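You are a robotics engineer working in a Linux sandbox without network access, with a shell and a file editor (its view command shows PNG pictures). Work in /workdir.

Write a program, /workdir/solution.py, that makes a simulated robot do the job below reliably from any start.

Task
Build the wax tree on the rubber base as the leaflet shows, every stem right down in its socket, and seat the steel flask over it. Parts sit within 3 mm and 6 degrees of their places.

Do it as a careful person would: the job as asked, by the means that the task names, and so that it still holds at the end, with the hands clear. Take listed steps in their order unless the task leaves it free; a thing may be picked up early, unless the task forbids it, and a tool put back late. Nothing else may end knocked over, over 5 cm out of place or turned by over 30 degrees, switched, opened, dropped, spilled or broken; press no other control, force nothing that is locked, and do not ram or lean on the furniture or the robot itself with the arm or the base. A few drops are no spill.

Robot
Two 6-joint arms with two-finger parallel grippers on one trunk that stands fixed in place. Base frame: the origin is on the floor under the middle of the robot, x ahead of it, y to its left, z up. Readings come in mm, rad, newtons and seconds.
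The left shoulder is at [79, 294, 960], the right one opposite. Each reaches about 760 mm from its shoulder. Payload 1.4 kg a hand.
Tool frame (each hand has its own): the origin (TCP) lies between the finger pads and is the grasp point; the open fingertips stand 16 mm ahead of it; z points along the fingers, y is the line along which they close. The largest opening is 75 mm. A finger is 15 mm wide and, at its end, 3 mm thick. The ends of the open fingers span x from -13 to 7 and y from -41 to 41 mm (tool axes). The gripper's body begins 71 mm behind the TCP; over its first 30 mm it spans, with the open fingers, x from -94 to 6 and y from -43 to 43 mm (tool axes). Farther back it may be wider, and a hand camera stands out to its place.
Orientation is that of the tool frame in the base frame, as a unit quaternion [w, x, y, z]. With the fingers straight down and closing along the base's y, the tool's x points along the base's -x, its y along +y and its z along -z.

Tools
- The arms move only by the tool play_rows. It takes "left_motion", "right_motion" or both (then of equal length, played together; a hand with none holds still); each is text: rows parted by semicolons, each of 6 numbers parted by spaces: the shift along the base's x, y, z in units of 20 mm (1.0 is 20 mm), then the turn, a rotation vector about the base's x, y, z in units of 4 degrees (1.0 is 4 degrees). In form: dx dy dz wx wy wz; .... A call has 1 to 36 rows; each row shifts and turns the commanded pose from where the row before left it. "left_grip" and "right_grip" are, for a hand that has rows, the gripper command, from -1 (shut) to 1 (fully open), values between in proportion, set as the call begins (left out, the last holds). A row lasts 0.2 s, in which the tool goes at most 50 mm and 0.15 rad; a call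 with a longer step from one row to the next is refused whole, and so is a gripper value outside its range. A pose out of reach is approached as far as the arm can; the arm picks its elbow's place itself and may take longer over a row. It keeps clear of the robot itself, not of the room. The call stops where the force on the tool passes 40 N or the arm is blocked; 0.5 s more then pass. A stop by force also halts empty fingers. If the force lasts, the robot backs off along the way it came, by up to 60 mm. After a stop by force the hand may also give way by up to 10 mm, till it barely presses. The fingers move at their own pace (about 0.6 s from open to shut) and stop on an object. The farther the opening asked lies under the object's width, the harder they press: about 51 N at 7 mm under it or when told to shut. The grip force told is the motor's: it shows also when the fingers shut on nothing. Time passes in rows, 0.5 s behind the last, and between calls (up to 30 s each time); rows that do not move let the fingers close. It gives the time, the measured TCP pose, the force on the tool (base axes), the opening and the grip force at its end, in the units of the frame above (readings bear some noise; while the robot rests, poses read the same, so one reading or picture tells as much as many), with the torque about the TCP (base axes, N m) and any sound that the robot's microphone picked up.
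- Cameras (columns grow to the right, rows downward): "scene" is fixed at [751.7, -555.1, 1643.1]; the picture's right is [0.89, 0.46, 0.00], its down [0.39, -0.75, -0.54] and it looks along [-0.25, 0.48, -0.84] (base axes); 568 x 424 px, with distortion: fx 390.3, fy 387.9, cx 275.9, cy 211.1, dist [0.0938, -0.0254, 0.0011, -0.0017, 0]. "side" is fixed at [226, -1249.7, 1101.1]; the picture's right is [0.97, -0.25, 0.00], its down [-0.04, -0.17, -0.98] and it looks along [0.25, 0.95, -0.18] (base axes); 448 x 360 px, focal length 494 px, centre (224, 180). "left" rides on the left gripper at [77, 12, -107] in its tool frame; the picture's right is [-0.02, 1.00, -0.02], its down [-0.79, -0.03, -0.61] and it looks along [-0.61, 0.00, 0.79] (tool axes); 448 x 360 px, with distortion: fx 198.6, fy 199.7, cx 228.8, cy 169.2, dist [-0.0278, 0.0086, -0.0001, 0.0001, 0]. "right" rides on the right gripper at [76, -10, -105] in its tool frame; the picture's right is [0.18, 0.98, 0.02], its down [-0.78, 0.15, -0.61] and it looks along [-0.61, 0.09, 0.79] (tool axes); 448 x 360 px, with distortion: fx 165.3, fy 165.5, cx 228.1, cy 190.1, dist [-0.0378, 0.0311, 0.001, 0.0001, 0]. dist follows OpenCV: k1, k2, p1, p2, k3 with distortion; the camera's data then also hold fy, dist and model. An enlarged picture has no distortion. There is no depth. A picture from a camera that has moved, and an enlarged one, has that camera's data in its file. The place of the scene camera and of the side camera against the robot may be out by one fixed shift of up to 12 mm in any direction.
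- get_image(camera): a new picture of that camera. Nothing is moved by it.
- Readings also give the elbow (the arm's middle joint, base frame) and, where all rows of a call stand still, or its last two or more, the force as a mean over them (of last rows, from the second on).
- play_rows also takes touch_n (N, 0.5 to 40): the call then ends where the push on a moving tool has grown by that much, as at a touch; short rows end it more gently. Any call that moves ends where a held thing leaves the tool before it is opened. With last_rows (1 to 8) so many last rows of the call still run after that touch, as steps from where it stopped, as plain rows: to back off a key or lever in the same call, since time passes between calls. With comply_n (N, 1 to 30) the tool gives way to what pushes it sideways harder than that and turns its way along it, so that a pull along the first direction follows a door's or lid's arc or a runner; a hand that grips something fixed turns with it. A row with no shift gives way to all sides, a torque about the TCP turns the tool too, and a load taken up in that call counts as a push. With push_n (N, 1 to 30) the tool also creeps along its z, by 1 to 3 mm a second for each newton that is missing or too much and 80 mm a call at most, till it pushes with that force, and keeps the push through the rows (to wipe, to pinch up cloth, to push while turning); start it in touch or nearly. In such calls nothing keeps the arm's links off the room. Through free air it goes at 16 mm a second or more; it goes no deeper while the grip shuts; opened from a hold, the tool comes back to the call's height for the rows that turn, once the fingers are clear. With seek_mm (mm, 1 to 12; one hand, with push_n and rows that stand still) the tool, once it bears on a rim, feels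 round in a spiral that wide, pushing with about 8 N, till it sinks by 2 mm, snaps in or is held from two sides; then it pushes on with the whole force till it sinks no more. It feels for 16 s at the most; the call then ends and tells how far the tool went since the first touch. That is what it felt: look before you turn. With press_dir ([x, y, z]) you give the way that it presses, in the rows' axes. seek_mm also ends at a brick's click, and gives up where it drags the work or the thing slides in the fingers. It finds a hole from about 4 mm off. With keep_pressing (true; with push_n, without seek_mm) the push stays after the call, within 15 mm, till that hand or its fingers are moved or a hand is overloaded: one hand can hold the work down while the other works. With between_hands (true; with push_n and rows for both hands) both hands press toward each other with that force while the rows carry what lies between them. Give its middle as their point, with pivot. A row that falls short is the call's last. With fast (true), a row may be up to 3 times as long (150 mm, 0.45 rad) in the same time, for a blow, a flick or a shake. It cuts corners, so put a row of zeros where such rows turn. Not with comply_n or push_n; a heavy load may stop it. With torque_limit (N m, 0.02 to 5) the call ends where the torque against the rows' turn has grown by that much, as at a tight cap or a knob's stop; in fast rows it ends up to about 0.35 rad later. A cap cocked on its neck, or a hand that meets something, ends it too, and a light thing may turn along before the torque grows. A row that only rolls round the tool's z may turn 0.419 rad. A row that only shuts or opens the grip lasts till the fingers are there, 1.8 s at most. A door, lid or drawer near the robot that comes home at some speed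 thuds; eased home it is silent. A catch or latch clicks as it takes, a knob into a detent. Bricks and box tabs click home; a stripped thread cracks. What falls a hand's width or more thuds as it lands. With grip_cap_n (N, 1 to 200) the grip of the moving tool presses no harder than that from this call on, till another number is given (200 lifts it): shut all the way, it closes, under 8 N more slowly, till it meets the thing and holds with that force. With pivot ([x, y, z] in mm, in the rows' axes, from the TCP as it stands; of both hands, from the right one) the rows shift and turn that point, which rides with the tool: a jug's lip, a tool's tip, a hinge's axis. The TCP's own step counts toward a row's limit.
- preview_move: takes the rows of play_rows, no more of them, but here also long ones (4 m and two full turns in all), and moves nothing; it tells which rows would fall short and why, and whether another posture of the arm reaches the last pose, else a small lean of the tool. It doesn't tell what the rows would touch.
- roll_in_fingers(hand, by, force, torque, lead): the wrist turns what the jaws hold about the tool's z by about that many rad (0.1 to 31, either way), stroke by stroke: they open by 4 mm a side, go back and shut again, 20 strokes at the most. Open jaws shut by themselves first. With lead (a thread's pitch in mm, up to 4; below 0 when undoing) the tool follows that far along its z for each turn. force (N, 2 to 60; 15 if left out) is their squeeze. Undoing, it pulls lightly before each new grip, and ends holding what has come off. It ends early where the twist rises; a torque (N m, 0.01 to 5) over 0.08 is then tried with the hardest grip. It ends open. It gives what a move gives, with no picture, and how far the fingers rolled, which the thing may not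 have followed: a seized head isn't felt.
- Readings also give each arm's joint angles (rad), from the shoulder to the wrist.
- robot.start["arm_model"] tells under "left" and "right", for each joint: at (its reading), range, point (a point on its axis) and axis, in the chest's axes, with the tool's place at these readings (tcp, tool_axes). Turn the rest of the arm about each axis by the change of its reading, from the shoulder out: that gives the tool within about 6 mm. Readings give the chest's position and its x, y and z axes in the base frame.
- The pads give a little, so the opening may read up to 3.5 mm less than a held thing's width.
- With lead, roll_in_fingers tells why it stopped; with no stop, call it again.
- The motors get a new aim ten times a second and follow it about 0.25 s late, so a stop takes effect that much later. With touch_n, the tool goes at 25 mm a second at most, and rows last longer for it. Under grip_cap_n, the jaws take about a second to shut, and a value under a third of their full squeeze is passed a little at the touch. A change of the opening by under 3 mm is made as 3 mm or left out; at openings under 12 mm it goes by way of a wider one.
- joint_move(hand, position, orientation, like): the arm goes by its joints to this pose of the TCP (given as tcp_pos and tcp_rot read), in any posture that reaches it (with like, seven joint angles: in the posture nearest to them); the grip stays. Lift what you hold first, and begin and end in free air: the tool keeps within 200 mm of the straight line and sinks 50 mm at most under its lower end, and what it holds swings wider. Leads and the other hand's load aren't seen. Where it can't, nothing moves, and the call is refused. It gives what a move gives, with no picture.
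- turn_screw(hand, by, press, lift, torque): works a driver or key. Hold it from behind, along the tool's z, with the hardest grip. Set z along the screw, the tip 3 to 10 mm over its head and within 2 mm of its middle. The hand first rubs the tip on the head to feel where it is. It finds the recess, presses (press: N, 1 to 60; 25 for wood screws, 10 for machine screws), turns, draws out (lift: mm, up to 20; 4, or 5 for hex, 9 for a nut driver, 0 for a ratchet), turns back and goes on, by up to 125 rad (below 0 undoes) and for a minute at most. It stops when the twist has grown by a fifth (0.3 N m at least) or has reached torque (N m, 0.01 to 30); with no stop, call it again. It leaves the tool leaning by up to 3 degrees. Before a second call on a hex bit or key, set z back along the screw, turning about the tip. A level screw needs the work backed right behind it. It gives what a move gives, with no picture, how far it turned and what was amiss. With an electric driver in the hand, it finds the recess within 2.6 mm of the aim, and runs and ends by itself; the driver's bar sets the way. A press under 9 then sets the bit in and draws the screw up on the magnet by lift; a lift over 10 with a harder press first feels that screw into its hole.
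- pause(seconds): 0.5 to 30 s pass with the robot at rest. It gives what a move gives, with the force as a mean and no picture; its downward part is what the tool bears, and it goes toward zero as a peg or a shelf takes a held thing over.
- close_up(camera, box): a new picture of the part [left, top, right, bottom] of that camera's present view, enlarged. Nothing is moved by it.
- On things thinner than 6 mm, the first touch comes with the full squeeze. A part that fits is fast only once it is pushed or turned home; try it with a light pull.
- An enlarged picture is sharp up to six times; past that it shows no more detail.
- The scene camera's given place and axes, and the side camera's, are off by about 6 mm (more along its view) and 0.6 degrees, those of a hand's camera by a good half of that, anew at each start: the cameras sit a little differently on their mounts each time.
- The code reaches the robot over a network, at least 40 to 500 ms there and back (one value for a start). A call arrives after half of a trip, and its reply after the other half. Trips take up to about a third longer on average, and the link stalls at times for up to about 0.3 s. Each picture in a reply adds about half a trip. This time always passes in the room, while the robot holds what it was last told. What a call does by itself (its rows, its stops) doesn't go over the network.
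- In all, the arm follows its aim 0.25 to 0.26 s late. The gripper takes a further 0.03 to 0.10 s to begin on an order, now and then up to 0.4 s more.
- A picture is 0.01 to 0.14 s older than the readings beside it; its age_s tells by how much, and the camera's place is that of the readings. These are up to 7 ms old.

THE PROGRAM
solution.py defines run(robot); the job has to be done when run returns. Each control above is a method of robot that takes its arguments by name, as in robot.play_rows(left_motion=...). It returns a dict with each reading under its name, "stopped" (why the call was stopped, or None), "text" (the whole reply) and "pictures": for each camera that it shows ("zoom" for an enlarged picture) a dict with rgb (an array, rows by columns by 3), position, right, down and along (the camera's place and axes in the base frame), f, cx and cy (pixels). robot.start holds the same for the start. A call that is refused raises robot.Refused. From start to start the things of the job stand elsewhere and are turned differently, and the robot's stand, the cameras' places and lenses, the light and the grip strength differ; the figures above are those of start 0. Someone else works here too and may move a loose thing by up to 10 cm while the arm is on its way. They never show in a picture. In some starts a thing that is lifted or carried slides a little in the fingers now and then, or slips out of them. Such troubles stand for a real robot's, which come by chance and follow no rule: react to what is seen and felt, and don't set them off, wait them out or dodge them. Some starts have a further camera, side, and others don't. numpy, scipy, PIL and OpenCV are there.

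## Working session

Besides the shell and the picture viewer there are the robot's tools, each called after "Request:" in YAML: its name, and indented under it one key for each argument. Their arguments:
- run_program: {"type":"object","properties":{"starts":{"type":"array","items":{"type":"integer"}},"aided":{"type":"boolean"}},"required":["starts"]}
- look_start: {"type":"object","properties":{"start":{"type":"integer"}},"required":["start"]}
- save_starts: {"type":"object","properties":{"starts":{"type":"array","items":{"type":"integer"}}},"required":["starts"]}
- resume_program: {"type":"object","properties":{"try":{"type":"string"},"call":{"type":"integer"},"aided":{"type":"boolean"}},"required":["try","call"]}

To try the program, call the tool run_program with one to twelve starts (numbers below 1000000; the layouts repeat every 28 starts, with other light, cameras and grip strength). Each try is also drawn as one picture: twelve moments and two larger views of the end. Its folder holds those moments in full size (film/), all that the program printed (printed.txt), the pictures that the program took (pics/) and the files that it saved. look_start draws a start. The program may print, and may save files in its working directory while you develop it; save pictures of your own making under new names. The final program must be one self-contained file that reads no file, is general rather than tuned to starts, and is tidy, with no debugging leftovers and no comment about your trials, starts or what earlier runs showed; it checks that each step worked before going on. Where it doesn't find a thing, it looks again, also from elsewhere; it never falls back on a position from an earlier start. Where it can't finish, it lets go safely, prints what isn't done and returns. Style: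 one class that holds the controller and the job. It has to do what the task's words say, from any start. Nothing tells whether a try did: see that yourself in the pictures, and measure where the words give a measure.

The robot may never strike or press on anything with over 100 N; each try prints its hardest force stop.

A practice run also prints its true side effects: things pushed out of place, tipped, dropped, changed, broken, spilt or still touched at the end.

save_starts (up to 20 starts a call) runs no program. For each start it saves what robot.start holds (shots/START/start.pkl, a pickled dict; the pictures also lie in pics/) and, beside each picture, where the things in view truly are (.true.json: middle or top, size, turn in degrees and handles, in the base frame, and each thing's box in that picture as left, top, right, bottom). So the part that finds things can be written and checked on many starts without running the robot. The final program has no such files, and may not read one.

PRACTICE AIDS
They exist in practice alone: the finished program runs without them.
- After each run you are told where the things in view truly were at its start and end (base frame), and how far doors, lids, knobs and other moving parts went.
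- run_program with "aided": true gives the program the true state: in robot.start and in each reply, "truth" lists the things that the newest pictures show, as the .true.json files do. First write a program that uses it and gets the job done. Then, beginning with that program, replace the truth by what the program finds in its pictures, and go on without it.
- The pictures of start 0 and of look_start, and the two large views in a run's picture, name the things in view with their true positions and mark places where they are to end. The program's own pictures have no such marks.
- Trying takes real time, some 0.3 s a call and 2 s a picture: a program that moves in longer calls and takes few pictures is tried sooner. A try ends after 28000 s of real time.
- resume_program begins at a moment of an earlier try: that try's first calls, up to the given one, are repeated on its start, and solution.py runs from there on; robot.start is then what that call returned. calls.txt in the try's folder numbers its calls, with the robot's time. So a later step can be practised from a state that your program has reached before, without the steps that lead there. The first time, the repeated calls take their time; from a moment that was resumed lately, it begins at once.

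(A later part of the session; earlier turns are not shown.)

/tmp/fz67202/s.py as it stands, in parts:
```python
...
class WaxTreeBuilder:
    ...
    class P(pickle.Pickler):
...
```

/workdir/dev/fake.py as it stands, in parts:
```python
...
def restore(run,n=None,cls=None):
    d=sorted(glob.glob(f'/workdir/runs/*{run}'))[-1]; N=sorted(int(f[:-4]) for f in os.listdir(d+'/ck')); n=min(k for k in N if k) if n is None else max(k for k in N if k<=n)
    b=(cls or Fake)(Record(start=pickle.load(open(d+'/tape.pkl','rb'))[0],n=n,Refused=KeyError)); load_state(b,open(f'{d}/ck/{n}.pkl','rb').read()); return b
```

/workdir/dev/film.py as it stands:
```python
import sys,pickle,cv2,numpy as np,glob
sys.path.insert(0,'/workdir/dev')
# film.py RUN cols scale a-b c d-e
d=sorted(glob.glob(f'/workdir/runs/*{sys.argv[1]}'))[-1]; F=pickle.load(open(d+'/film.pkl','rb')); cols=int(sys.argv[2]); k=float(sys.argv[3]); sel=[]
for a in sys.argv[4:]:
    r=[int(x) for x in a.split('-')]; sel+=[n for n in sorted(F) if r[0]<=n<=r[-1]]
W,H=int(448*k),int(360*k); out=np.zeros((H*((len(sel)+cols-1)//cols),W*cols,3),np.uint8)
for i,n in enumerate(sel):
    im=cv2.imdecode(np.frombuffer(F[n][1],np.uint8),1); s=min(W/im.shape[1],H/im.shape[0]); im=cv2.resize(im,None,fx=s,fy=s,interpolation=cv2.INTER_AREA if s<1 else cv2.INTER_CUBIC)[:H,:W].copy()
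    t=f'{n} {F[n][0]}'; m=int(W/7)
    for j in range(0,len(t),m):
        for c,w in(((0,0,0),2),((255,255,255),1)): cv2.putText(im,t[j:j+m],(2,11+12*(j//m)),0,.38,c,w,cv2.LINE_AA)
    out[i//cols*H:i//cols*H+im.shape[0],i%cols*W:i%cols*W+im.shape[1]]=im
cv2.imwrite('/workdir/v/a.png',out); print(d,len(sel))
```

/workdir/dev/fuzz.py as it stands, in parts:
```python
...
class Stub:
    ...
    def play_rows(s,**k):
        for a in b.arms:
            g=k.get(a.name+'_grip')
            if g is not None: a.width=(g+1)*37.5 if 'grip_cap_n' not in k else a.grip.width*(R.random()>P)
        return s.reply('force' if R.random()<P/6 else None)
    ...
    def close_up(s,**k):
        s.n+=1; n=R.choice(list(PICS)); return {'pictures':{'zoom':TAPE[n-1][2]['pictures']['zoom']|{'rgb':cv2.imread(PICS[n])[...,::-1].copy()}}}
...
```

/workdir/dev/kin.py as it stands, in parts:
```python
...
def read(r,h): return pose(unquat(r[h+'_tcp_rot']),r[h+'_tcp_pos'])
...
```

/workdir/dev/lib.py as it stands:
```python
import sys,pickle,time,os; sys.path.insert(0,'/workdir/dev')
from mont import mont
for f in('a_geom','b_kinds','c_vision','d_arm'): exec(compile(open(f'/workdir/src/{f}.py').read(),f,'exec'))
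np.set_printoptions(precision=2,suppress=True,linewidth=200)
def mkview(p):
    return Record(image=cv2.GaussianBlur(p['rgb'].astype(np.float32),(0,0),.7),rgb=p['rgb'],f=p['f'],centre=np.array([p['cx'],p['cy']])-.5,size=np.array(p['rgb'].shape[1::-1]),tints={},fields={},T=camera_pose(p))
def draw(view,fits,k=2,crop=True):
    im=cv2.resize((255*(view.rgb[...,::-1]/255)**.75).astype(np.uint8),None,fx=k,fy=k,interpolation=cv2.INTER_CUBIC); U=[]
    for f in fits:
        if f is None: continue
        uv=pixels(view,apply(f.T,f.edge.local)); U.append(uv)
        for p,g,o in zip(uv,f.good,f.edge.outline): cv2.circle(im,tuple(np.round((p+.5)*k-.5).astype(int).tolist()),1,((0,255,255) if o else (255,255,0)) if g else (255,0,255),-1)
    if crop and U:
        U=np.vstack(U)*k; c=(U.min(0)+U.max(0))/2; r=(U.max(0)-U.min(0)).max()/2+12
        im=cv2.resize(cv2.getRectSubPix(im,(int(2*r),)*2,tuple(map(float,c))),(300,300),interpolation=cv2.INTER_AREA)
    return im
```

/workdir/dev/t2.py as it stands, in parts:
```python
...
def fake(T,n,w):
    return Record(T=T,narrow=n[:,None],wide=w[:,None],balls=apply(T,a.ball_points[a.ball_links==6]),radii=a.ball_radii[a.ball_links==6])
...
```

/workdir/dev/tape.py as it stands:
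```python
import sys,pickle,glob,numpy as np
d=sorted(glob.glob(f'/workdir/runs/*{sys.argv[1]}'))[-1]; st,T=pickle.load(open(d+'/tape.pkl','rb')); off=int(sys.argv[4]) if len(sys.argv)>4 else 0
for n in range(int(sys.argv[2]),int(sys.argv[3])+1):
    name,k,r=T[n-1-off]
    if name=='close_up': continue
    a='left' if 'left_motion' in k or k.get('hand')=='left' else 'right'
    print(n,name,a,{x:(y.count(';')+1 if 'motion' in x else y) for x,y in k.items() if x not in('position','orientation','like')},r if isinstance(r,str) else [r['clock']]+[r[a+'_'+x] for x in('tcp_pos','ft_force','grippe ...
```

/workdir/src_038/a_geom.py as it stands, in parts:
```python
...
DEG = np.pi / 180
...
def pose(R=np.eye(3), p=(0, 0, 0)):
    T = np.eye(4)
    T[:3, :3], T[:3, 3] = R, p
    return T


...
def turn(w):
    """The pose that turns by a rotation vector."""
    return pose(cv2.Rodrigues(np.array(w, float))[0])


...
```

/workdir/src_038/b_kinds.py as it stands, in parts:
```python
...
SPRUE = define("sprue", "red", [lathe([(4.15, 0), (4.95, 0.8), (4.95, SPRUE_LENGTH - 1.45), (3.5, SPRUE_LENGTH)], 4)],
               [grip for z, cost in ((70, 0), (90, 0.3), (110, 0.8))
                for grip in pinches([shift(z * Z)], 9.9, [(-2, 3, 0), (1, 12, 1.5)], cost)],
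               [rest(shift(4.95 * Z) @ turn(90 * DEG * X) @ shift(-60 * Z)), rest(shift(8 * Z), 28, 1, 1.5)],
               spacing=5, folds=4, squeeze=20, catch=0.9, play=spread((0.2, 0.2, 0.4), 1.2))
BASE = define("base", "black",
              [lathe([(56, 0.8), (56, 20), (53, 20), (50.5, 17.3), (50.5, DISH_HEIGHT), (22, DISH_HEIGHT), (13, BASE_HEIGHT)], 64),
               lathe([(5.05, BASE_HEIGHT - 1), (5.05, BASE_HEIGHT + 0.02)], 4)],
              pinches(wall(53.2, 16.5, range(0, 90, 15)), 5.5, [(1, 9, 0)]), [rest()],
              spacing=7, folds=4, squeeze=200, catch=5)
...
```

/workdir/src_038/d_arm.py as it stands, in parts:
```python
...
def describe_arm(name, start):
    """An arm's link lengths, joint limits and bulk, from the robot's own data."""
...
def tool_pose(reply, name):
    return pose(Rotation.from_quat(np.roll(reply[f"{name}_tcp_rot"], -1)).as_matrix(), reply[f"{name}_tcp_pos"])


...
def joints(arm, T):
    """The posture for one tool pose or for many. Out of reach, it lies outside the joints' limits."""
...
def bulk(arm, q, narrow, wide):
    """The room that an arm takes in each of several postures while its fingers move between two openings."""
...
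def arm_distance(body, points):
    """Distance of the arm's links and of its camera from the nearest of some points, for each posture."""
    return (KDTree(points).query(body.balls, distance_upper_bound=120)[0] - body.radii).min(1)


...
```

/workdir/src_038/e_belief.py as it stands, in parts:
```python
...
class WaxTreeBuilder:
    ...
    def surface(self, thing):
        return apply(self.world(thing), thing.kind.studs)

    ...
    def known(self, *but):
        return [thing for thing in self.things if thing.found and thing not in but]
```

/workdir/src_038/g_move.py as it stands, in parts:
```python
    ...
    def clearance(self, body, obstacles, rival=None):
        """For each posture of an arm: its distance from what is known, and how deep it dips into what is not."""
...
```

```bash
cd /workdir && python3 dev/film.py 038_start70 6 0.6 188-216
```

```text
/workdir/runs/038_start70 20
```

View /workdir/v/a.png

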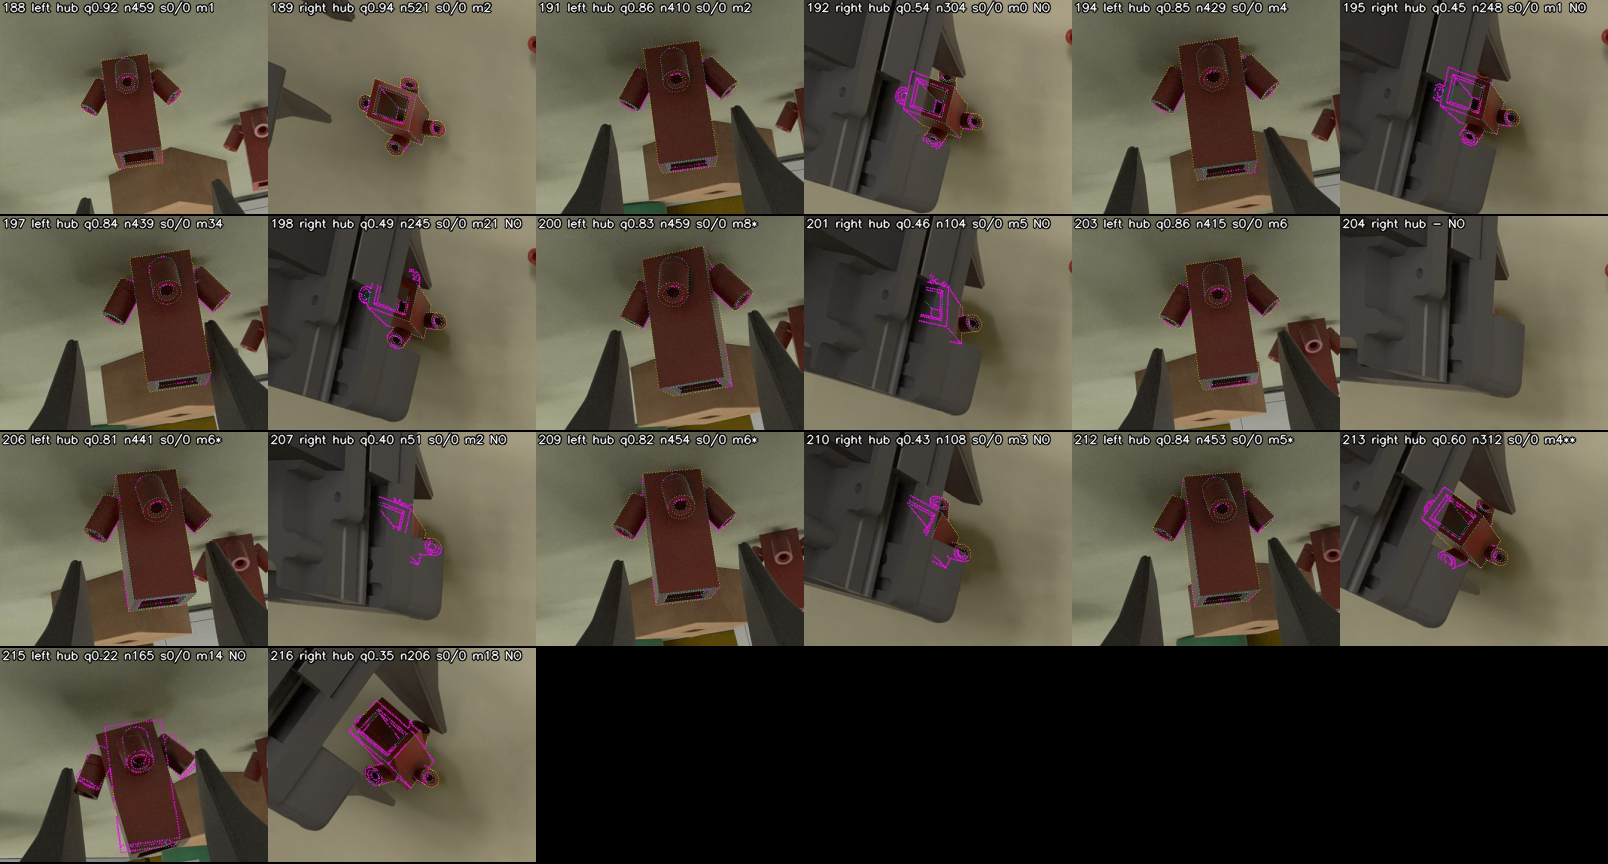

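```bash
cd /workdir && python3 dev/tape.py 038_start70 186 216 | cut -c1-200 | grep -v close_up; sed -n '1,140p' src/d_arm.py
```

```text
190 play_rows left {'left_motion': 15} [225.3, [431.8, -161.5, 777.7], [-1.8, 2.9, 0.6], 35.5, 0.1]
193 play_rows left {'left_motion': 13} [229.3, [435.7, -163.1, 781.8], [-1.2, 0.4, 0.4], 35.5, 0.1]
196 play_rows left {'left_motion': 13} [233.3, [433.2, -157.7, 776.6], [-1.1, 1.2, 0.4], 35.5, 0.1]
199 play_rows left {'left_motion': 13} [237.1, [437.2, -151.1, 772.7], [-2.3, 2.9, 0.1], 35.5, 0.1]
202 play_rows left {'left_motion': 16} [241.8, [435.6, -150.5, 777.9], [-1.8, 2.8, 0.7], 35.5, 0.0]
205 play_rows left {'left_motion': 13} [245.2, [432.5, -149.2, 776.3], [-1.8, 2.8, 0.6], 35.5, 0.1]
208 play_rows left {'left_motion': 15} [249.6, [432.4, -144.3, 776.7], [-2.9, 2.7, 0.9], 35.5, 0.1]
211 play_rows left {'left_motion': 15} [254.2, [426.5, -141.9, 775.3], [-1.5, 1.5, 0.9], 35.5, 0.0]
214 play_rows left {'left_motion': 15} [258.7, [421.9, -135.5, 775.6], [-2.6, 3.4, 0.7], 35.5, 0.5]
# ---------------------------------------------------------------- the arms
# Joints are counted here as: heading, three pitches (down is positive), swing, roll; all 0 with the arm stretched ahead.

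AXES = np.array([Z, Y, Y, Y, Z, X])
JOINT_OFFSET = np.array([0.012, 0.015, 0.015, 0.03, 0.03, 0.05])  # how far the joints may be from their readings
JOINT_DRIFT = np.array([0.002, 0.006, 0.006, 0.006, 0.006, 0.006])  # how much that changes over a radian of travel
JOINT_PLAY = np.array([0.003, 0.0015, 0.0015, 0.004, 0.005, 0.006])  # how much of it is new after each move
BALL = mesh(lathe([(0.5, -0.9), (1, -0.35), (1, 0.35), (0.5, 0.9)], 7))
PALM = np.array([(-94, -43, -101), (6, 43, -71)])
PALM_SHAPE = mesh(cuboid(*PALM))
PALM_STUDS = studs(PALM_SHAPE, 22)
FINGER_STUDS = np.vstack([points[(points[:, 2] > low) & (points[:, 2] <= high)] for points, low, high in
                          ((studs(fingers(20), 5), -2, 17), (studs(fingers(20), 10), -30, -2), (studs(fingers(20), 20), -72, -30))])
FINE_STUDS = studs(fingers(20), 3)[studs(fingers(20), 3)[:, 2] > -35]
GRAZE = np.interp(np.r_[FINGER_STUDS[:, 2], PALM_STUDS[:, 2]], (-40, 5), (0, 4))  # fingertips may come nearer to the bench
TRAVEL_PACE = 32.0
STANDOFF = 35.0
OPEN_TO_LEAVE = 13.0
PASSING_COST = 7.0  # of passing a part from hand to hand
RELAY_COST = 38.0  # of setting it down and fetching it anew
RUN_UP = np.array([0.012, 0.014, 0.014, 0.02, 0.02, 0.02])  # travel after which a joint has forgotten how it stood
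DETOURS = np.random.default_rng(0).normal(0, RUN_UP, (3000, 6))


def describe_arm(name, start):
    """An arm's link lengths, joint limits and bulk, from the robot's own data."""
    model, moving = start["arm_model"][name], [0, 1, 3, 4, 5, 6]
    chest = start["chest position"][2] * Z
    points, axes = np.array(model["point"])[moving] + chest, unit(np.array(model["axis"])[moving])
    tool = pose(Rotation.from_matrix(np.transpose(model["tool_axes"])).as_matrix(), model["tcp"] + chest)
    wrist = points[5] + axes[5] * (axes[5] @ (points[4] - points[5]))
    foot = np.r_[points[0, :2], points[1, 2]]
    arm = Record(name=name, foot=foot, wrist=apply(inverse(tool), wrist),
                 lengths=np.linalg.norm(np.diff([foot, *points[1:4], wrist], axis=0), axis=1))
    arm.flange = turn(90 * DEG * Y) @ shift(-arm.wrist)
    q = joints(arm, tool)
    sign = np.sign(np.einsum("kij,kj,ki->k", links(arm, q)[:6, :3, :3], AXES, axes))
    arm.limits = arm.ends = np.sort(q + sign * (np.array(model["range"]).T - model["at"])[:, moving], axis=0)
    arm.ends[0, 2] = max(arm.ends[0, 2], 0.03)
    arm.mount = inverse(tool_pose(start, name)) @ camera_pose(start["pictures"][name])
    camera = apply(arm.mount, -14 * Z)
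    balls = ([(1, x * X, 45) for x in np.linspace(0, arm.lengths[1], 6)]
             + [(2, k * arm.lengths[2] * X + (1 - k) * 55 * Z, 36) for k in np.linspace(0, 1, 8)]
             + [(3, arm.lengths[3] * k * X + z * Z, 36) for k, z in ((0.5, 0), (1, 0), (1, 50))]
             + [(6, np.array([-44, 0, -125]), 33), (6, camera, 18)]
             + [(6, camera * [k, k, 1], 10) for k in (0, 0.2, 0.4, 0.6, 0.8)])
    arm.ball_links, arm.ball_points, arm.ball_radii = map(np.array, zip(*balls))
    return arm


def tool_pose(reply, name):
    return pose(Rotation.from_quat(np.roll(reply[f"{name}_tcp_rot"], -1)).as_matrix(), reply[f"{name}_tcp_pos"])


def camera_pose(picture):
    axes = np.transpose([picture["right"], picture["down"], picture["along"]])
    return pose(Rotation.from_matrix(axes).as_matrix(), picture["position"])


def links(arm, q):
    """The frames of the six joints and of the tool, for one posture or for many."""
    T, frames = np.eye(4), []
    for k, offset in enumerate([arm.foot, *np.outer(arm.lengths, X), 0 * X]):
        K, angle = np.pad(skew(AXES[k]), (0, 1)), q[..., k, None, None]
        T = T @ (shift(offset) + np.sin(angle) * K + (1 - np.cos(angle)) * (K @ K))
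        frames.append(T)
    return np.stack(frames + [T @ arm.flange], axis=-3)


def tool_at(arm, q):
    return links(arm, q)[..., 6, :, :]


def tool_motion(arm, q):
    """How the tool is nudged by each joint."""
    frames = links(arm, q)
    frames = inverse(frames[6]) @ frames[:6]
    axes = np.einsum("kij,kj->ki", frames[:, :3, :3], AXES)
    return np.c_[np.cross(frames[:, :3, 3], axes), axes].T


def bend(arm, out, up, pitch):
    """The three pitch joints that bring the fourth joint so far out and up from the shoulder."""
    upper, lower = arm.lengths[1:3]
    cosine = (out ** 2 + up ** 2 - upper ** 2 - lower ** 2) / (2 * upper * lower)
    elbow = np.arccos(np.clip(cosine, -1, 1)) - np.maximum(cosine - 1, 0)
    shoulder = np.arctan2(-up, out) - np.arctan2(lower * np.sin(elbow), upper + lower * np.cos(elbow))
    return shoulder, elbow, pitch - shoulder - elbow


def joints(arm, T):
    """The posture for one tool pose or for many. Out of reach, it lies outside the joints' limits."""
    x, y, z = np.moveaxis(T[..., :3, :3] @ arm.wrist + T[..., :3, 3] - arm.foot, -1, 0)
    heading = np.arctan2(y, x)
    c, s = np.cos(heading)[..., None], np.sin(heading)[..., None]
    ahead, aside, above = c * T[..., 0, :3] + s * T[..., 1, :3], c * T[..., 1, :3] - s * T[..., 0, :3], T[..., 2, :3]
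    pitch = np.arctan2(-above[..., 2], ahead[..., 2])
    top = np.sin(pitch)[..., None] * ahead + np.cos(pitch)[..., None] * above
    pitches = bend(arm, np.hypot(x, y) - arm.lengths[0] - arm.lengths[3] * np.cos(pitch), z + arm.lengths[3] * np.sin(pitch), pitch)
    return np.stack([heading, *pitches, np.arcsin(np.clip(aside[..., 2], -1, 1)), np.arctan2(top[..., 1], -top[..., 0])], axis=-1)


def leeway(arm, q):
    """How far (rad) a posture keeps from the joints' limits, from a stretched elbow and from a folded wrist."""
    return np.minimum(q - arm.limits[0] - [0, 0, 0.12, 0, 0.25, 0], arm.limits[1] - q - [0, 0, 0.3, 0, 0.25, 0]).min(-1)


def overreach(arm, q):
    """How far (rad) the worst of some postures lies beyond the joints' limits."""
    return np.maximum(arm.limits[0] - q, q - arm.limits[1]).max()


def bulk(arm, q, narrow, wide):
    """The room that an arm takes in each of several postures while its fingers move between two openings."""
    frames = links(arm, np.atleast_2d(q))
    carriers = frames[:, arm.ball_links]
    balls = np.einsum("nkij,kj->nki", carriers[..., :3, :3], arm.ball_points) + carriers[..., :3, 3]
    narrow, wide = (np.broadcast_to(width, len(frames))[:, None] for width in (narrow, wide))
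    return Record(T=frames[:, 6], balls=balls, radii=arm.ball_radii, narrow=narrow, wide=wide)


def hand_studs(body):
    """Points on the fingers and the palm."""
    side = np.r_[np.sign(FINGER_STUDS[:, 1]), np.zeros(len(PALM_STUDS))]
    return apply(body.T, np.vstack([FINGER_STUDS, PALM_STUDS]) + (side * (body.wide / 2 - 10))[..., None] * Y)


def box_distance(dx, dy, dz):
    outside = np.sqrt(np.maximum(dx, 0) ** 2 + np.maximum(dy, 0) ** 2 + np.maximum(dz, 0) ** 2)
    return outside + np.minimum(np.maximum(np.maximum(dx, dy), dz), 0)


def hand_distance(body, points, which=slice(None)):
    """Distance of each point from the fingers and the palm, for each posture."""
    x, y, z = np.moveaxis(apply(inverse(body.T[which]), points), -1, 0)
    y, least, thickness = np.abs(y), np.interp(z, FINGER[:, 0], FINGER[:, 1]), np.interp(z, FINGER[:, 0], FINGER[:, 2])
    finger = box_distance(np.maximum(0.77 * (least - x), x - 7),
                          np.maximum(body.narrow[which] / 2 - y, y - body.wide[which] / 2 - thickness), np.maximum(z - 16, -71 - z))
    return np.minimum(finger, box_distance(*[np.maximum(low - v, v - high) for v, low, high in zip((x, y, z), *PALM)]))
```

```bash
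cd /workdir && sed -n '140,302p' src/d_arm.py; cat dev/tape.py
```

```text
def open_hand(T, width, opening):
    """Hands at poses T whose fingers move between a width and that much more."""
    return Record(T=T, narrow=np.reshape(width, (-1, 1)), wide=np.reshape(width + opening, (-1, 1)))


@functools.lru_cache
def own_costs(kind):
    """What each grip costs by itself. It is no good if more of the hand than its pads touches the part."""
    grips = kind.grips
    room = hand_distance(open_hand(grips.T, grips.width + 9, grips.opening - 9), studs(kind.shape, kind.shape.radius / 12)).min(1)
    return grips.cost + np.where(room > 1.2, 3 / np.clip(room, 1, 3), np.inf)


def fingertips(place, yaw, pitch, roll):
    """The pose of a hand whose shut fingertips are at a place."""
    return shift(place) @ turn(yaw * DEG * Z) @ turn(pitch * DEG * Y) @ turn(roll * DEG * X) @ turn(90 * DEG * Y) @ shift([-2.5, 0, -16])


def touches(tools, costs, hover, press):
    return table([Record(T=T, width=0.0, opening=0.0, cost=cost, rough=True, hover=hover, press=press) for T, cost in zip(tools, costs)])


@functools.cache
def hooks(kind):
    """Ways to lay shut fingertips on a lying ring so as to draw it over the bench; best on its far wall, where they can't tip it up."""
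    ways = list(itertools.product(range(0, 360, 10), ((13.5, 0), (10.5, 3), (0, 20), (-8, 22)), ((28, 85), (35, 85), (35, 60), (45, 30)), (1, -1)))
    tools = np.array([turn(yaw * DEG * Z) @ fingertips([far, 0, 10], 0, pitch, side * roll) for yaw, (far, _), (pitch, roll), side in ways])
    for _ in range(5):
        tools[:, 2, 3] -= hand_distance(open_hand(tools, 0, 0), apply(turn(90 * DEG * X), studs(kind.shape, 1.5))).min(1)
    return touches(turn(-90 * DEG * X) @ tools, [way[1][1] for way in ways], hover=9, press=3)


# Ways to set shut fingertips before one side of a ring that stands in the rack, so as to swivel it on its stem.
PRODS = touches([fingertips([x, -9, 0], *angles) for x in (-10, 10) for angles in itertools.product((60, 90, 120), (25, 40, 55, 75), range(-90, 91, 45))],
                itertools.repeat(0), hover=0, press=0)


def passing_costs(giver, kind, held, width, opening):
    """What it costs the other hand, for each twin of each grip, to take over a part that a hand holds like this."""
    tools = (held @ kind.twins[:, None] @ kind.grips.T).reshape(-1, 4, 4)
    cost = np.resize(np.where(kind.grips.hover > 0, np.inf, own_costs(kind)), len(tools))
    cost += np.interp(tools[:, 2, 2], (-0.85, -0.5, 0.5), (4, 0, 0), np.inf, np.inf)  # the wrists can't turn the hands to face each other
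    points = [FINE_STUDS + np.sign(FINE_STUDS) * Y * (span / 2 - 10) for span in (width, width + opening)]
    points = np.vstack(points + [hand_studs(open_hand(np.eye(4), width, 0))[0]])
    margins = np.interp(points[:, 2], (-50, -30), (16, 0))
    for back, stride, weight in ((0, 9, 0), (0, 1, 12), (12, 1, 4)):
        live = np.isfinite(cost)
        poses = tools[live] @ shift(-back * Z)
        taker = open_hand(poses, *[np.resize(span, len(live))[live] for span in (kind.grips.width, kind.grips.opening)])
        room = (hand_distance(taker, points[::stride]) - margins[::stride]).min(1)
        for body, owner in ((taker, giver), (open_hand(inverse(poses), width, opening), giver.other)):
            carried = owner.ball_links == 6
            room = np.minimum(room, (hand_distance(body, owner.ball_points[carried]) - owner.ball_radii[carried] - 6).min(1))
        cost[live] += np.where(room > 2, weight / np.clip(room, 1, 10), np.inf)
    return cost.reshape(len(kind.twins), -1)


@functools.cache
def passing_table(giver, kind, k):
    return passing_costs(giver, kind, inverse(kind.grips.T[k]), kind.grips.width[k], min(kind.grips.opening[k], OPEN_TO_LEAVE)).min(0)


def onward_costs(arm, kind, taking, fitting):
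    """What it costs to seat a part from each grip of a hand, given both hands' fitting costs. Grips that are cheap to take may pass it on."""
    onward = fitting[arm].copy()
    for k in np.argsort(taking)[:80 * (kind in TIERS)]:
        if taking[k] + PASSING_COST + 4 + fitting[arm.other].min() < (taking + onward).min():
            onward[k] = min(onward[k], PASSING_COST + (passing_table(arm, kind, k) + fitting[arm.other]).min())
    return onward


def arm_distance(body, points):
    """Distance of the arm's links and of its camera from the nearest of some points, for each posture."""
    return (KDTree(points).query(body.balls, distance_upper_bound=120)[0] - body.radii).min(1)


def arms_distance(body, rival):
    """Distance between an arm in each of its postures and the other arm in any of its postures."""
    guard = body.radii + np.where(np.arange(len(body.radii)) < 17, 38, 6)
    centres, radii = rival.balls.reshape(-1, 3), np.tile(guard, len(rival.balls))
    between_balls = np.linalg.norm(body.balls[:, :, None] - centres, axis=-1) - (body.radii + guard)[:, None] / 2
    from_hand = KDTree(hand_studs(rival).reshape(-1, 3)).query(body.balls, distance_upper_bound=150)[0] - guard
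    return np.minimum((np.minimum(between_balls.min(1), hand_distance(body, centres)) - radii).min(1), from_hand.min(1))


def trunk_distance(body):
    """Distance of an arm's wrist and hand from the robot's trunk and from its own upper arm."""
    centres = np.concatenate([body.balls[:, 14:], apply(body.T, [(0, 0, -15), (-44, 0, -75)])], axis=1)
    beam = np.hypot(np.maximum(centres[..., 0] - 165, 0), np.maximum(centres[..., 2] - 950, 0))
    own = (np.linalg.norm(centres[:, :, None] - body.balls[:, None, :8], axis=-1) - body.radii[:8]).min(2)
    return (np.minimum(np.minimum(beam, own), centres[..., 0] - 50) - np.r_[body.radii[14:], 45, 70]).min(1)


def lookouts(arm, random):
    """Many postures from which an arm's camera might watch, with the camera's pose in each."""
    heading, out, up, pitch, swing, roll = random.uniform([-1.4, 80, -130, -0.3, -1.2, -1.9], [1.4, 480, 330, 2.1, 1.2, 1.9], (16000, 6)).T
    q = np.stack([heading, *bend(arm, out, up, pitch), swing, roll], axis=-1)
    q = q[leeway(arm, q) > 0.12]
    q = q[trunk_distance(bulk(arm, q, 0, 75)) > 25]
    return Record(q=q, eye=tool_at(arm, q) @ arm.mount)


def raised(arm, q, height, drawn_in):
    """A posture with the tool lifted to at least some height and drawn toward the shoulder."""
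    frames = links(arm, q)
    x, y, up = frames[3, :3, 3] - frames[1, :3, 3]
    up += max(height - frames[6, 2, 3], 0)
    longest = max(np.linalg.norm(frames[3, :3, 3] - frames[1, :3, 3]), 0.98 * arm.lengths[1:3].sum())
    out = min(max(np.hypot(x, y) - drawn_in, min(np.hypot(x, y), 150)), np.sqrt(max(longest ** 2 - up ** 2, 0)))
    return np.clip(np.r_[q[0], bend(arm, out, up, q[1:4].sum()), q[4:]], arm.limits[0] + 0.08, arm.limits[1] - 0.08)


def run_up_for(arm, T, way):
    """Where the joints start from to come to T against way: each travels far enough to forget how it stood."""
    q = joints(arm, T)
    straight = joints(arm, shift(way) @ T) - q
    starts = np.sign(straight + DETOURS) * np.maximum(np.abs(straight + DETOURS), RUN_UP)
    return starts[np.linalg.norm((starts - straight) @ tool_motion(arm, q).T * [1, 1, 1, 70, 70, 70], axis=1).argmin()]


def eased_path(arm, stops, pace):
    """Postures, one a row, that lead through some stops and slow down at each. pace is in mm a row."""
    path = [stops[0]]
    for a, b in itertools.pairwise(stops):
        poses = tool_at(arm, np.linspace(a, b, 9))
        length = 8 * max(max(distance, 280 * angle) for distance, angle in map(gap, poses, poses[1:]))
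        share = np.linspace(0, 1, int(np.ceil(1.5 * (length - 0.1) / pace)) + 1)[1:, None]
        path += list(a + (b - a) * share ** 2 * (3 - 2 * share))


def straight_path(arm, A, B, pace):
    """Postures, one a row, that take the tool straight from A to B."""
    distance, angle = gap(A, B)
    rows = int(max(distance, 150 * angle) / pace) + 1
    return joints(arm, np.array([between(A, B, (row + 1) / rows) for row in range(rows)]))


# ---------------------------------------------------------------- the bench

BENCH_HEIGHT = 740.0  # where the search for the bench's top begins
HANDY_PLACE = 380 * X  # where both arms work with ease
EASY_REACH = 590.0
CELL = 5.0
LEVELS = np.r_[0, RACK_HEIGHT, 40:361:20]  # heights at which the room over the bench is charted
BENCH_GRID = np.stack(np.meshgrid(np.arange(100, 1000, CELL), np.arange(-750, 750, CELL), [0.0], indexing="ij"), axis=-1)[:, :, 0]


def cells(points):
    """Index into the bench's maps for each point."""
    index = np.rint((points[..., :2] - BENCH_GRID[0, 0, :2]) / CELL).astype(int)
    return tuple(np.moveaxis(np.clip(index, 0, np.array(BENCH_GRID.shape[:2]) - 1), -1, 0))


def beyond_front_edge(bare):
    """The cells between the robot and the bench: its edge is the straight line along which the bare top ends most often."""
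    columns = np.flatnonzero(bare.any(0))
    front = bare.argmax(0)[columns]
    lines = front[:-25, None] + ((front[25:] - front[:-25]) / (columns[25:] - columns[:-25]))[:, None] * (np.arange(bare.shape[1]) - columns[:-25, None])
    ahead = lines[:, columns] - front
    return np.arange(len(bare))[:, None] < lines[np.argmax((np.abs(ahead) < 2).sum(1) - (ahead > 3).sum(1))] + 3
import sys,pickle,glob,numpy as np
d=sorted(glob.glob(f'/workdir/runs/*{sys.argv[1]}'))[-1]; st,T=pickle.load(open(d+'/tape.pkl','rb')); off=int(sys.argv[4]) if len(sys.argv)>4 else 0
for n in range(int(sys.argv[2]),int(sys.argv[3])+1):
    name,k,r=T[n-1-off]
    if name=='close_up': continue
    a='left' if 'left_motion' in k or k.get('hand')=='left' else 'right'
    print(n,name,a,{x:(y.count(';')+1 if 'motion' in x else y) for x,y in k.items() if x not in('position','orientation','like')},r if isinstance(r,str) else [r['clock']]+[r[a+'_'+x] for x in('tcp_pos','ft_force','gripper_width','gripper_force')])
```

```bash
cd /workdir && export OMP_NUM_THREADS=1; cat > dev/t1.py <<'E'
exec(open('/workdir/dev/fake.py').read())
b=restore('038_start70',181); a=b.arms[0]; print(a.friction.round(3))
st,T=pickle.load(open('runs/038_start70/tape.pkl','rb'))
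for n in range(182,217):
    name,k,r=T[n-1]
    if 'left_motion' not in k: continue
    rows=np.array([[float(x) for x in row.split()] for row in k['left_motion'].split(';')]); P=tool_pose(r,'left')
    q=joints(a,P); print(n,q.round(3),np.round(r['left_wrist_torque'],2),r['left_ft_force'])
    if 189<n<200: print((np.cumsum(rows[:,:3]*20,0)@P[:3,:3]).T.round(1))
    if n>189:
        body=bulk(a,q+a.errors[0],35,35); print('   ',[(t.kind.name,b.clearance(body,[b.surface(t)])[0][0].round(1), arm_distance(body,b.surface(t))[0].round(1)) for t in b.known() if t.kind in (BASE,SPRUE)])
E
python3 dev/t1.py
```

```text
[0.   0.01 0.01 0.01 0.01 0.01]
182 [-0.12 -1.28  2.08  0.43 -0.92  0.35] [0.01 0.04 0.03] [-0.7, 0.5, 1.5]
185 [-1.01 -0.59  0.91  0.7   0.51 -0.64] [ 0.05  0.01 -0.04] [0.5, 0.0, 1.0]
190 [-0.99 -0.46  0.79  0.67  0.49 -0.61] [ 0.05 -0.01  0.03] [-1.8, 2.9, 0.6]
[[-4.4 -3.6 -2.6 -1.5 -1.  -0.7 -0.7 -1.7 -2.5 -2.6 -2.6 -2.6 -2.7 -2.7 -2.7]
 [-4.  -3.2 -2.4 -1.3 -0.9 -0.6 -0.6 -4.  -4.6 -4.8 -4.8 -4.9 -5.  -5.  -5. ]
 [ 7.5 11.3 14.9 18.5 22.3 26.  26.  27.8 29.7 31.4 33.2 34.8 36.6 38.3 38.3]]
    [('base', np.float64(21.8), np.float64(61.8)), ('sprue', np.float64(21.8), np.float64(98.7))]
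193 [-0.98 -0.46  0.78  0.66  0.5  -0.61] [ 0.03 -0.03  0.06] [-1.2, 0.4, 0.4]
[[ -0.5  -0.5  -0.5  -0.5  -0.5  -0.1  -0.8  -0.7  -0.7  -0.8  -0.8  -0.9  -0.9]
 [  4.4   4.7   5.    5.1   5.1   3.4   2.5   2.4   2.3   2.3   2.2   2.2   2.2]
 [ -9.2 -12.3 -15.4 -18.4 -18.4 -10.4  -8.1  -6.4  -4.7  -3.   -1.3   0.4   0.4]]
    [('base', np.float64(25.8), np.float64(62.8)), ('sprue', np.float64(25.8), np.float64(98.7))]
196 [-0.98 -0.46  0.8   0.66  0.5  -0.61] [-0.01  0.    0.03] [-1.1, 1.2, 0.4]
[[  3.5   3.6   3.7   3.8   3.8   4.2   3.4   3.5   3.4   3.4   3.3   3.3   3.3]
 [  6.1   6.4   6.7   7.    7.    5.1   4.2   4.1   4.    3.8   3.7   3.7   3.7]
 [ -8.5 -11.6 -14.6 -17.7 -17.7  -9.7  -7.4  -5.7  -4.1  -2.2  -0.6   1.1   1.1]]
    [('base', np.float64(20.6), np.float64(59.4)), ('sprue', np.float64(20.6), np.float64(96.7))]
199 [-0.97 -0.46  0.82  0.65  0.48 -0.6 ] [-0.01  0.    0.04] [-2.3, 2.9, 0.1]
[[ -4.   -3.6  -3.   -2.3  -2.3  -1.4  -1.5  -1.5  -1.6  -1.6  -1.7  -1.8  -1.8]
 [  5.5   6.1   7.    7.9   7.9   6.7   6.3   6.2   6.1   6.    5.9   5.8   5.8]
 [ -6.9 -10.1 -13.1 -16.3 -16.3  -8.4  -6.4  -4.6  -2.9  -1.2   0.5   2.2   2.2]]
    [('base', np.float64(16.6), np.float64(51.2)), ('sprue', np.float64(16.6), np.float64(88.2))]
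202 [-0.98 -0.42  0.7   0.8   0.57 -0.78] [0.03 0.   0.03] [-1.8, 2.8, 0.7]
    [('base', np.float64(22.2), np.float64(71.9)), ('sprue', np.float64(22.2), np.float64(108.6))]
205 [-0.99 -0.42  0.72  0.79  0.58 -0.77] [-0.01 -0.02  0.  ] [-1.8, 2.8, 0.6]
    [('base', np.float64(20.4), np.float64(71.1)), ('sprue', np.float64(20.4), np.float64(108.0))]
208 [-0.97 -0.52  0.92  0.59  0.49 -0.59] [ 0.04 -0.03  0.03] [-2.9, 2.7, 0.9]
    [('base', np.float64(20.8), np.float64(49.2)), ('sprue', np.float64(20.8), np.float64(84.3))]
211 [-0.96 -0.58  1.05  0.46  0.4  -0.45] [-0.01 -0.01  0.05] [-1.5, 1.5, 0.9]
    [('base', np.float64(19.4), np.float64(35.3)), ('sprue', np.float64(19.4), np.float64(66.2))]
214 [-0.94 -0.64  1.19  0.34  0.28 -0.29] [ 0.01 -0.01  0.01] [-2.6, 3.4, 0.7]
    [('base', np.float64(19.8), np.float64(25.1)), ('sprue', np.float64(19.8), np.float64(41.8))]
```

```bash
cd /workdir && export OMP_NUM_THREADS=1; sed -n '193,198p' runs/038_start70/calls.txt | cut -c1-150; python3 - <<'E'
import pickle
st,T=pickle.load(open('runs/038_start70/tape.pkl','rb'))
calls=[T[n-1][1]['left_motion'] for n in (196,199,202,205)]
open('solution.py','w').write('''import numpy as np, cv2
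CALLS=%r
def run(robot):
    def show(tag, r):
        z=robot.close_up(camera="left", box=[130,40,330,200])
        hubs=[t for t in z.get("truth",[]) if "hub" in str(t.get("name",t))]
        print(tag, r["left_tcp_pos"], r["left_ft_force"], [(np.round(t.get("middle",t.get("top")),1).tolist(), t.get("turn")) for t in hubs][:3] if hubs and isinstance(hubs[0],dict) else str(z.get("truth"))[:400])
    show("start", robot.start)
    for k,c in enumerate(CALLS):
        rows=c.split(";")
        for a,b in ((0,1),(1,5),(5,8),(8,99)) if k%%2==0 else ((0,99),):
            show((k,a), robot.play_rows(left_motion=";".join(rows[a:b])))
'''%calls)
E
```

```text
193 229.3 s play_rows
194 229.4 s close_up
195 229.5 s close_up
196 233.3 s play_rows
197 233.4 s close_up
198 233.5 s close_up
```

Request:
resume_program:
  try: "038_start70"
  call: 195
  aided: true

```text
start 70: the program crashed; ended at 230 s after 1 calls; force stops 0; side effects: none; picture: runs/039_start70/film.png
truly, at the start (base frame, mm): rubber sprue base middle [418.0, 10.0, 749.0], turned -54.0 degrees; square wax sprue middle [561.0, -162.0, 806.0], turned 125.0 degrees; wax sprue hub middle [261.0, -162.0, 755.0], turned -144.0 degrees; signet ring pattern middle [259.0, 140.0, 741.0], turned 47.0 degrees; signet ring pattern middle [584.0, 129.0, 741.0], turned 165.0 degrees; signet ring pattern middle [255.0, 71.0, 741.0], turned 24.0 degrees; signet ring pattern middle [564.0, 345.0, 741.0], turned 70.0 degrees; wax sprue hub middle [507.0, -110.0, 755.0], turned 178.0 degrees; wide band pattern middle [502.0, 252.0, 762.0], turned -84.0 degrees; wide band pattern middle [503.0, 208.0, 762.0], turned 168.0 degrees; wide band pattern middle [503.0, 164.0, 762.0], turned -157.0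 degrees; wide band pattern middle [451.0, 163.0, 762.0], turned -31.0 degrees; wax sprue hub middle [437.0, -154.0, 755.0], turned -101.0 degrees; solitaire pattern middle [501.0, 296.0, 763.0], turned 36.0 degrees; solitaire pattern middle [449.0, 295.0, 763.0], turned 76.0 degrees; solitaire pattern middle [450.0, 251.0, 763.0], turned -70.0 degrees
truly, at the end (base frame, mm): rubber sprue base middle [345.0, -15.0, 749.0], turned -47.0 degrees; square wax sprue middle [346.0, -15.0, 804.0], turned -137.0 degrees; wax sprue hub middle [261.0, -162.0, 755.0], turned -144.0 degrees; signet ring pattern middle [259.0, 140.0, 741.0], turned 47.0 degrees; signet ring pattern middle [584.0, 129.0, 741.0], turned 165.0 degrees; signet ring pattern middle [255.0, 71.0, 741.0], turned 24.0 degrees; signet ring pattern middle [564.0, 345.0, 741.0], turned 70.0 degrees; wax sprue hub middle [507.0, -110.0, 755.0], turned 178.0 degrees; wide band pattern middle [502.0, 252.0, 762.0], turned -84.0 degrees; wide band pattern middle [503.0, 208.0, 762.0], turned 168.0 degrees; wide band pattern middle [503.0, 164.0, 762.0], turned -157.0 degrees; wide band pattern middle [451.0, 163.0, 762.0], turned -31.0 degrees; wax sprue hub middle [437.0, -152.0, 755.0], turned -100.0 degrees; solitaire pattern middle [501.0, 296.0, 763.0], turned 36.0 degrees; solitaire pattern middle [449.0, 295.0, 763.0], turned 76.0 degrees; solitaire pattern middle [450.0, 251.0, 763.0], turned -70.0 degrees
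Traceback (most recent call last):
  File "solution.py", line 8, in run
    show("start", robot.start)
    ~~~~^^^^^^^^^^^^^^^^^^^^^^
  File "solution.py", line 7, in show
    print(tag, r["left_tcp_pos"], r["left_ft_force"], [(np.round(t.get("middle",t.get("top")),1).tolist(), t.get("turn")) for t in hubs][:3] if hubs and isinstance(hubs[0],dict) else str(z.get("truth"))[:400])
                                                        ~~~~~~~~^^^^^^^^^^^^^^^^^^^^^^^^^^^^^^^^
TypeError: unsupported operand type(s) for *: 'NoneType' and 'float'
```

```bash
cd /workdir && python3 - <<'E'
import json,glob
f=glob.glob('shots/0/pics/*left.true.json')[0]; d=json.load(open(f)); print(str(d)[:600])
s=open('solution.py').read()
a=s.index('        hubs='); b=s.index('    show("start"')
s=s[:a]+'''        t=z.get("truth"); t=t if isinstance(t,list) else t.get("things",t)
        hubs=[[v for k,v in h.items() if k.startswith(("mid","turn","cent"))] for h in t if "hub" in str(h)]
        print(tag, r["left_tcp_pos"], r["left_ft_force"], [h for h in hubs if h and 350<h[0][0]<470] or str(t)[:200])
'''+s[b:]
open('solution.py','w').write(s)
E
```

```text
{'time_s': 0.0, 'things': [{'name': 'rubber sprue base', 'centre': [625.0, -48.0, 752.0], 'size': [112.0, 112.0, 22.0], 'yaw': -106.0, 'tilt': 0, 'foot_top_z': [741.0, 763.0]}, {'name': 'square wax sprue', 'centre': [709.0, -141.0, 809.0], 'size': [10.0, 10.0, 121.0], 'yaw': 93.0, 'tilt': 0, 'foot_top_z': [749.0, 870.0], 'box': [69, 267, 88, 295]}, {'name': 'wax sprue hub', 'centre': [698.0, -226.0, 758.0], 'size': [36.0, 36.0, 34.0], 'yaw': 113.0, 'tilt': 0, 'foot_top_z': [741.0, 775.0], 'box': [54, 238, 66, 255]}, {'name': 'signet ring pattern', 'centre': [416.0, 314.0, 745.0], 'size': [23.0
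```

Request:
resume_program:
  try: "038_start70"
  call: 195
  aided: true

```text
start 70: the program ran to its end; ended at 247 s after 21 calls; force stops 0; side effects: none; picture: runs/040_start70/film.png
truly, at the start (base frame, mm): rubber sprue base middle [418.0, 10.0, 749.0], turned -54.0 degrees; square wax sprue middle [561.0, -162.0, 806.0], turned 125.0 degrees; wax sprue hub middle [261.0, -162.0, 755.0], turned -144.0 degrees; signet ring pattern middle [259.0, 140.0, 741.0], turned 47.0 degrees; signet ring pattern middle [584.0, 129.0, 741.0], turned 165.0 degrees; signet ring pattern middle [255.0, 71.0, 741.0], turned 24.0 degrees; signet ring pattern middle [564.0, 345.0, 741.0], turned 70.0 degrees; wax sprue hub middle [507.0, -110.0, 755.0], turned 178.0 degrees; wide band pattern middle [502.0, 252.0, 762.0], turned -84.0 degrees; wide band pattern middle [503.0, 208.0, 762.0], turned 168.0 degrees; wide band pattern middle [503.0, 164.0, 762.0], turned -157.0 degrees; wide band pattern middle [451.0, 163.0, 762.0], turned -31.0 degrees; wax sprue hub middle [437.0, -154.0, 755.0], turned -101.0 degrees; solitaire pattern middle [501.0, 296.0, 763.0], turned 36.0 degrees; solitaire pattern middle [449.0, 295.0, 763.0], turned 76.0 degrees; solitaire pattern middle [450.0, 251.0, 763.0], turned -70.0 degrees
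truly, at the end (base frame, mm): rubber sprue base middle [345.0, -15.0, 749.0], turned -47.0 degrees; square wax sprue middle [346.0, -15.0, 804.0], turned -137.0 degrees; wax sprue hub middle [261.0, -162.0, 755.0], turned -144.0 degrees; signet ring pattern middle [259.0, 140.0, 741.0], turned 47.0 degrees; signet ring pattern middle [584.0, 129.0, 741.0], turned 165.0 degrees; signet ring pattern middle [255.0, 71.0, 741.0], turned 24.0 degrees; signet ring pattern middle [564.0, 345.0, 741.0], turned 70.0 degrees; wax sprue hub middle [507.0, -110.0, 755.0], turned 178.0 degrees; wide band pattern middle [502.0, 252.0, 762.0], turned -84.0 degrees; wide band pattern middle [503.0, 208.0, 762.0], turned 168.0 degrees; wide band pattern middle [503.0, 164.0, 762.0], turned -157.0 degrees; wide band pattern middle [451.0, 163.0, 762.0], turned -31.0 degrees; wax sprue hub middle [433.0, -141.0, 755.0], turned -111.0 degrees; solitaire pattern middle [501.0, 296.0, 763.0], turned 36.0 degrees; solitaire pattern middle [449.0, 295.0, 763.0], turned 76.0 degrees; solitaire pattern middle [450.0, 251.0, 763.0], turned -70.0 degrees
start [435.9, -163.0, 781.8] [-0.5, 1.5, 2.3] [[[437.0, -152.0, 755.0]]]
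(0, 0) [428.4, -153.2, 769.7] [-0.6, 1.7, 0.0] [[[436.0, -153.0, 756.0]]]
(0, 1) [424.0, -149.9, 775.1] [1.7, -2.8, -1.1] [[[438.0, -147.0, 755.0]]]
(0, 5) [430.3, -155.6, 781.6] [-2.1, 2.6, 0.7] [[[438.0, -147.0, 755.0]]]
(0, 8) [433.3, -156.5, 774.9] [-1.7, 2.4, 0.5] [[[438.0, -147.0, 755.0]]]
(1, 0) [437.9, -151.6, 775.2] [-2.9, 2.6, 1.3] [[[437.0, -144.0, 755.0]]]
(2, 0) [436.7, -150.9, 775.7] [0.1, 1.0, -0.2] [[[437.0, -144.0, 755.0]]]
(2, 1) [431.4, -148.1, 782.2] [-1.7, 5.1, 1.4] [[[437.0, -144.0, 755.0]]]
(2, 5) [427.0, -146.9, 785.2] [-1.6, 4.1, 1.5] [[[437.0, -144.0, 755.0]]]
(2, 8) [435.4, -150.6, 777.6] [-1.5, 1.9, 1.0] [[[437.0, -144.0, 755.0]]]
(3, 0) [432.5, -148.4, 775.5] [-1.2, 3.5, 0.6] [[[433.0, -141.0, 755.0]]]
```

```bash
cd /workdir && export OMP_NUM_THREADS=1; cat > dev/fric.py <<'E'
exec(open('/workdir/dev/fake.py').read())
out={}
for d in sorted(glob.glob('/workdir/runs/038_start*')):
    st,T=pickle.load(open(d+'/tape.pkl','rb'))
    for name in ('left','right'):
        a=describe_arm(name,st); sent=tool_pose(st,name); L=[]
        for n,(call,k,r) in enumerate(T,1):
            if isinstance(r,str): continue
            if call=='joint_move' and k['hand']==name: L.append((n,None,joints(a,tool_pose(r,name)),r[name+'_gripper_width'],r[name+'_gripper_force']))
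            if name+'_motion' not in k: continue
            P=[]
            for row in k[name+'_motion'].split(';'):
                v=np.array(row.split(),float); sent=pose((turn(v[3:]*4*DEG)@sent)[:3,:3],sent[:3,3]+20*v[:3]); P.append(sent)
            if r['stopped'] or any('out of reach' in x for x in r): sent=tool_pose(r,name); P=None
            L.append((n,P and joints(a,np.array(P)),joints(a,tool_pose(r,name)),r[name+'_gripper_width'],r[name+'_gripper_force']))
        out[d[-2:],name]=(vars(a),L)
pickle.dump(out,open('/workdir/data/fric.pkl','wb'))
E
python3 dev/fric.py; cat > dev/t1.py <<'E'
exec(open('/workdir/dev/fake.py').read())
np.set_printoptions(precision=3,suppress=True,linewidth=200)
D=pickle.load(open('/workdir/data/fric.pkl','rb'))
a,L=D['70','left']
for n,Q,q,w,f in L:
    if 180<n<216: print(n,(1000*(q-Q[-1])).round(),' last move',(1000*(Q[-1]-Q[-9:][0])).round())
b=restore('038_start70',181); print((b.arms[0].friction*1000).round(1))
E
python3 dev/t1.py
```

```text
182 [-1. -8. -2. -6. -6. -9.]  last move [0. 0. 0. 0. 0. 0.]
185 [  2. -21.  -3.   9.  -7.   5.]  last move [-113.  155.  -38. -139.  181. -126.]
190 [ -4. -19.  18.   4.   7.  -6.]  last move [ 13.  34. -29. -38. -32.  28.]
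193 [ -6. -16.   5.  -1.  12.  -3.]  last move [ 19.  57. -51. -35. -31.  35.]
196 [ -7. -17.  13.  -2.  14.  -7.]  last move [ 18.  56. -49. -37. -31.  35.]
199 [ -4. -10.  10.   2.   8.  -6.]  last move [ 19.  56. -49. -29. -32.  36.]
202 [ -3. -16.  10.   4.   8.  -8.]  last move [ 19.  35. -31. -36. -32.  35.]
205 [ -6. -13.   5.  13.  13. -11.]  last move [ 19.  57. -51. -34. -31.  35.]
208 [ -4. -14.   6.   9.  11.  -4.]  last move [ 13.  56. -50. -21. -21.  26.]
211 [ -7. -17.  14.   6.  13.  -9.]  last move [ 13.  56. -49. -22. -20.  26.]
214 [ -6. -12.  11.   3.   9. -13.]  last move [ 13.  56. -49. -21. -20.  25.]
[ 2.7 10.8  9.7  7.8  5.7  5.2]
```

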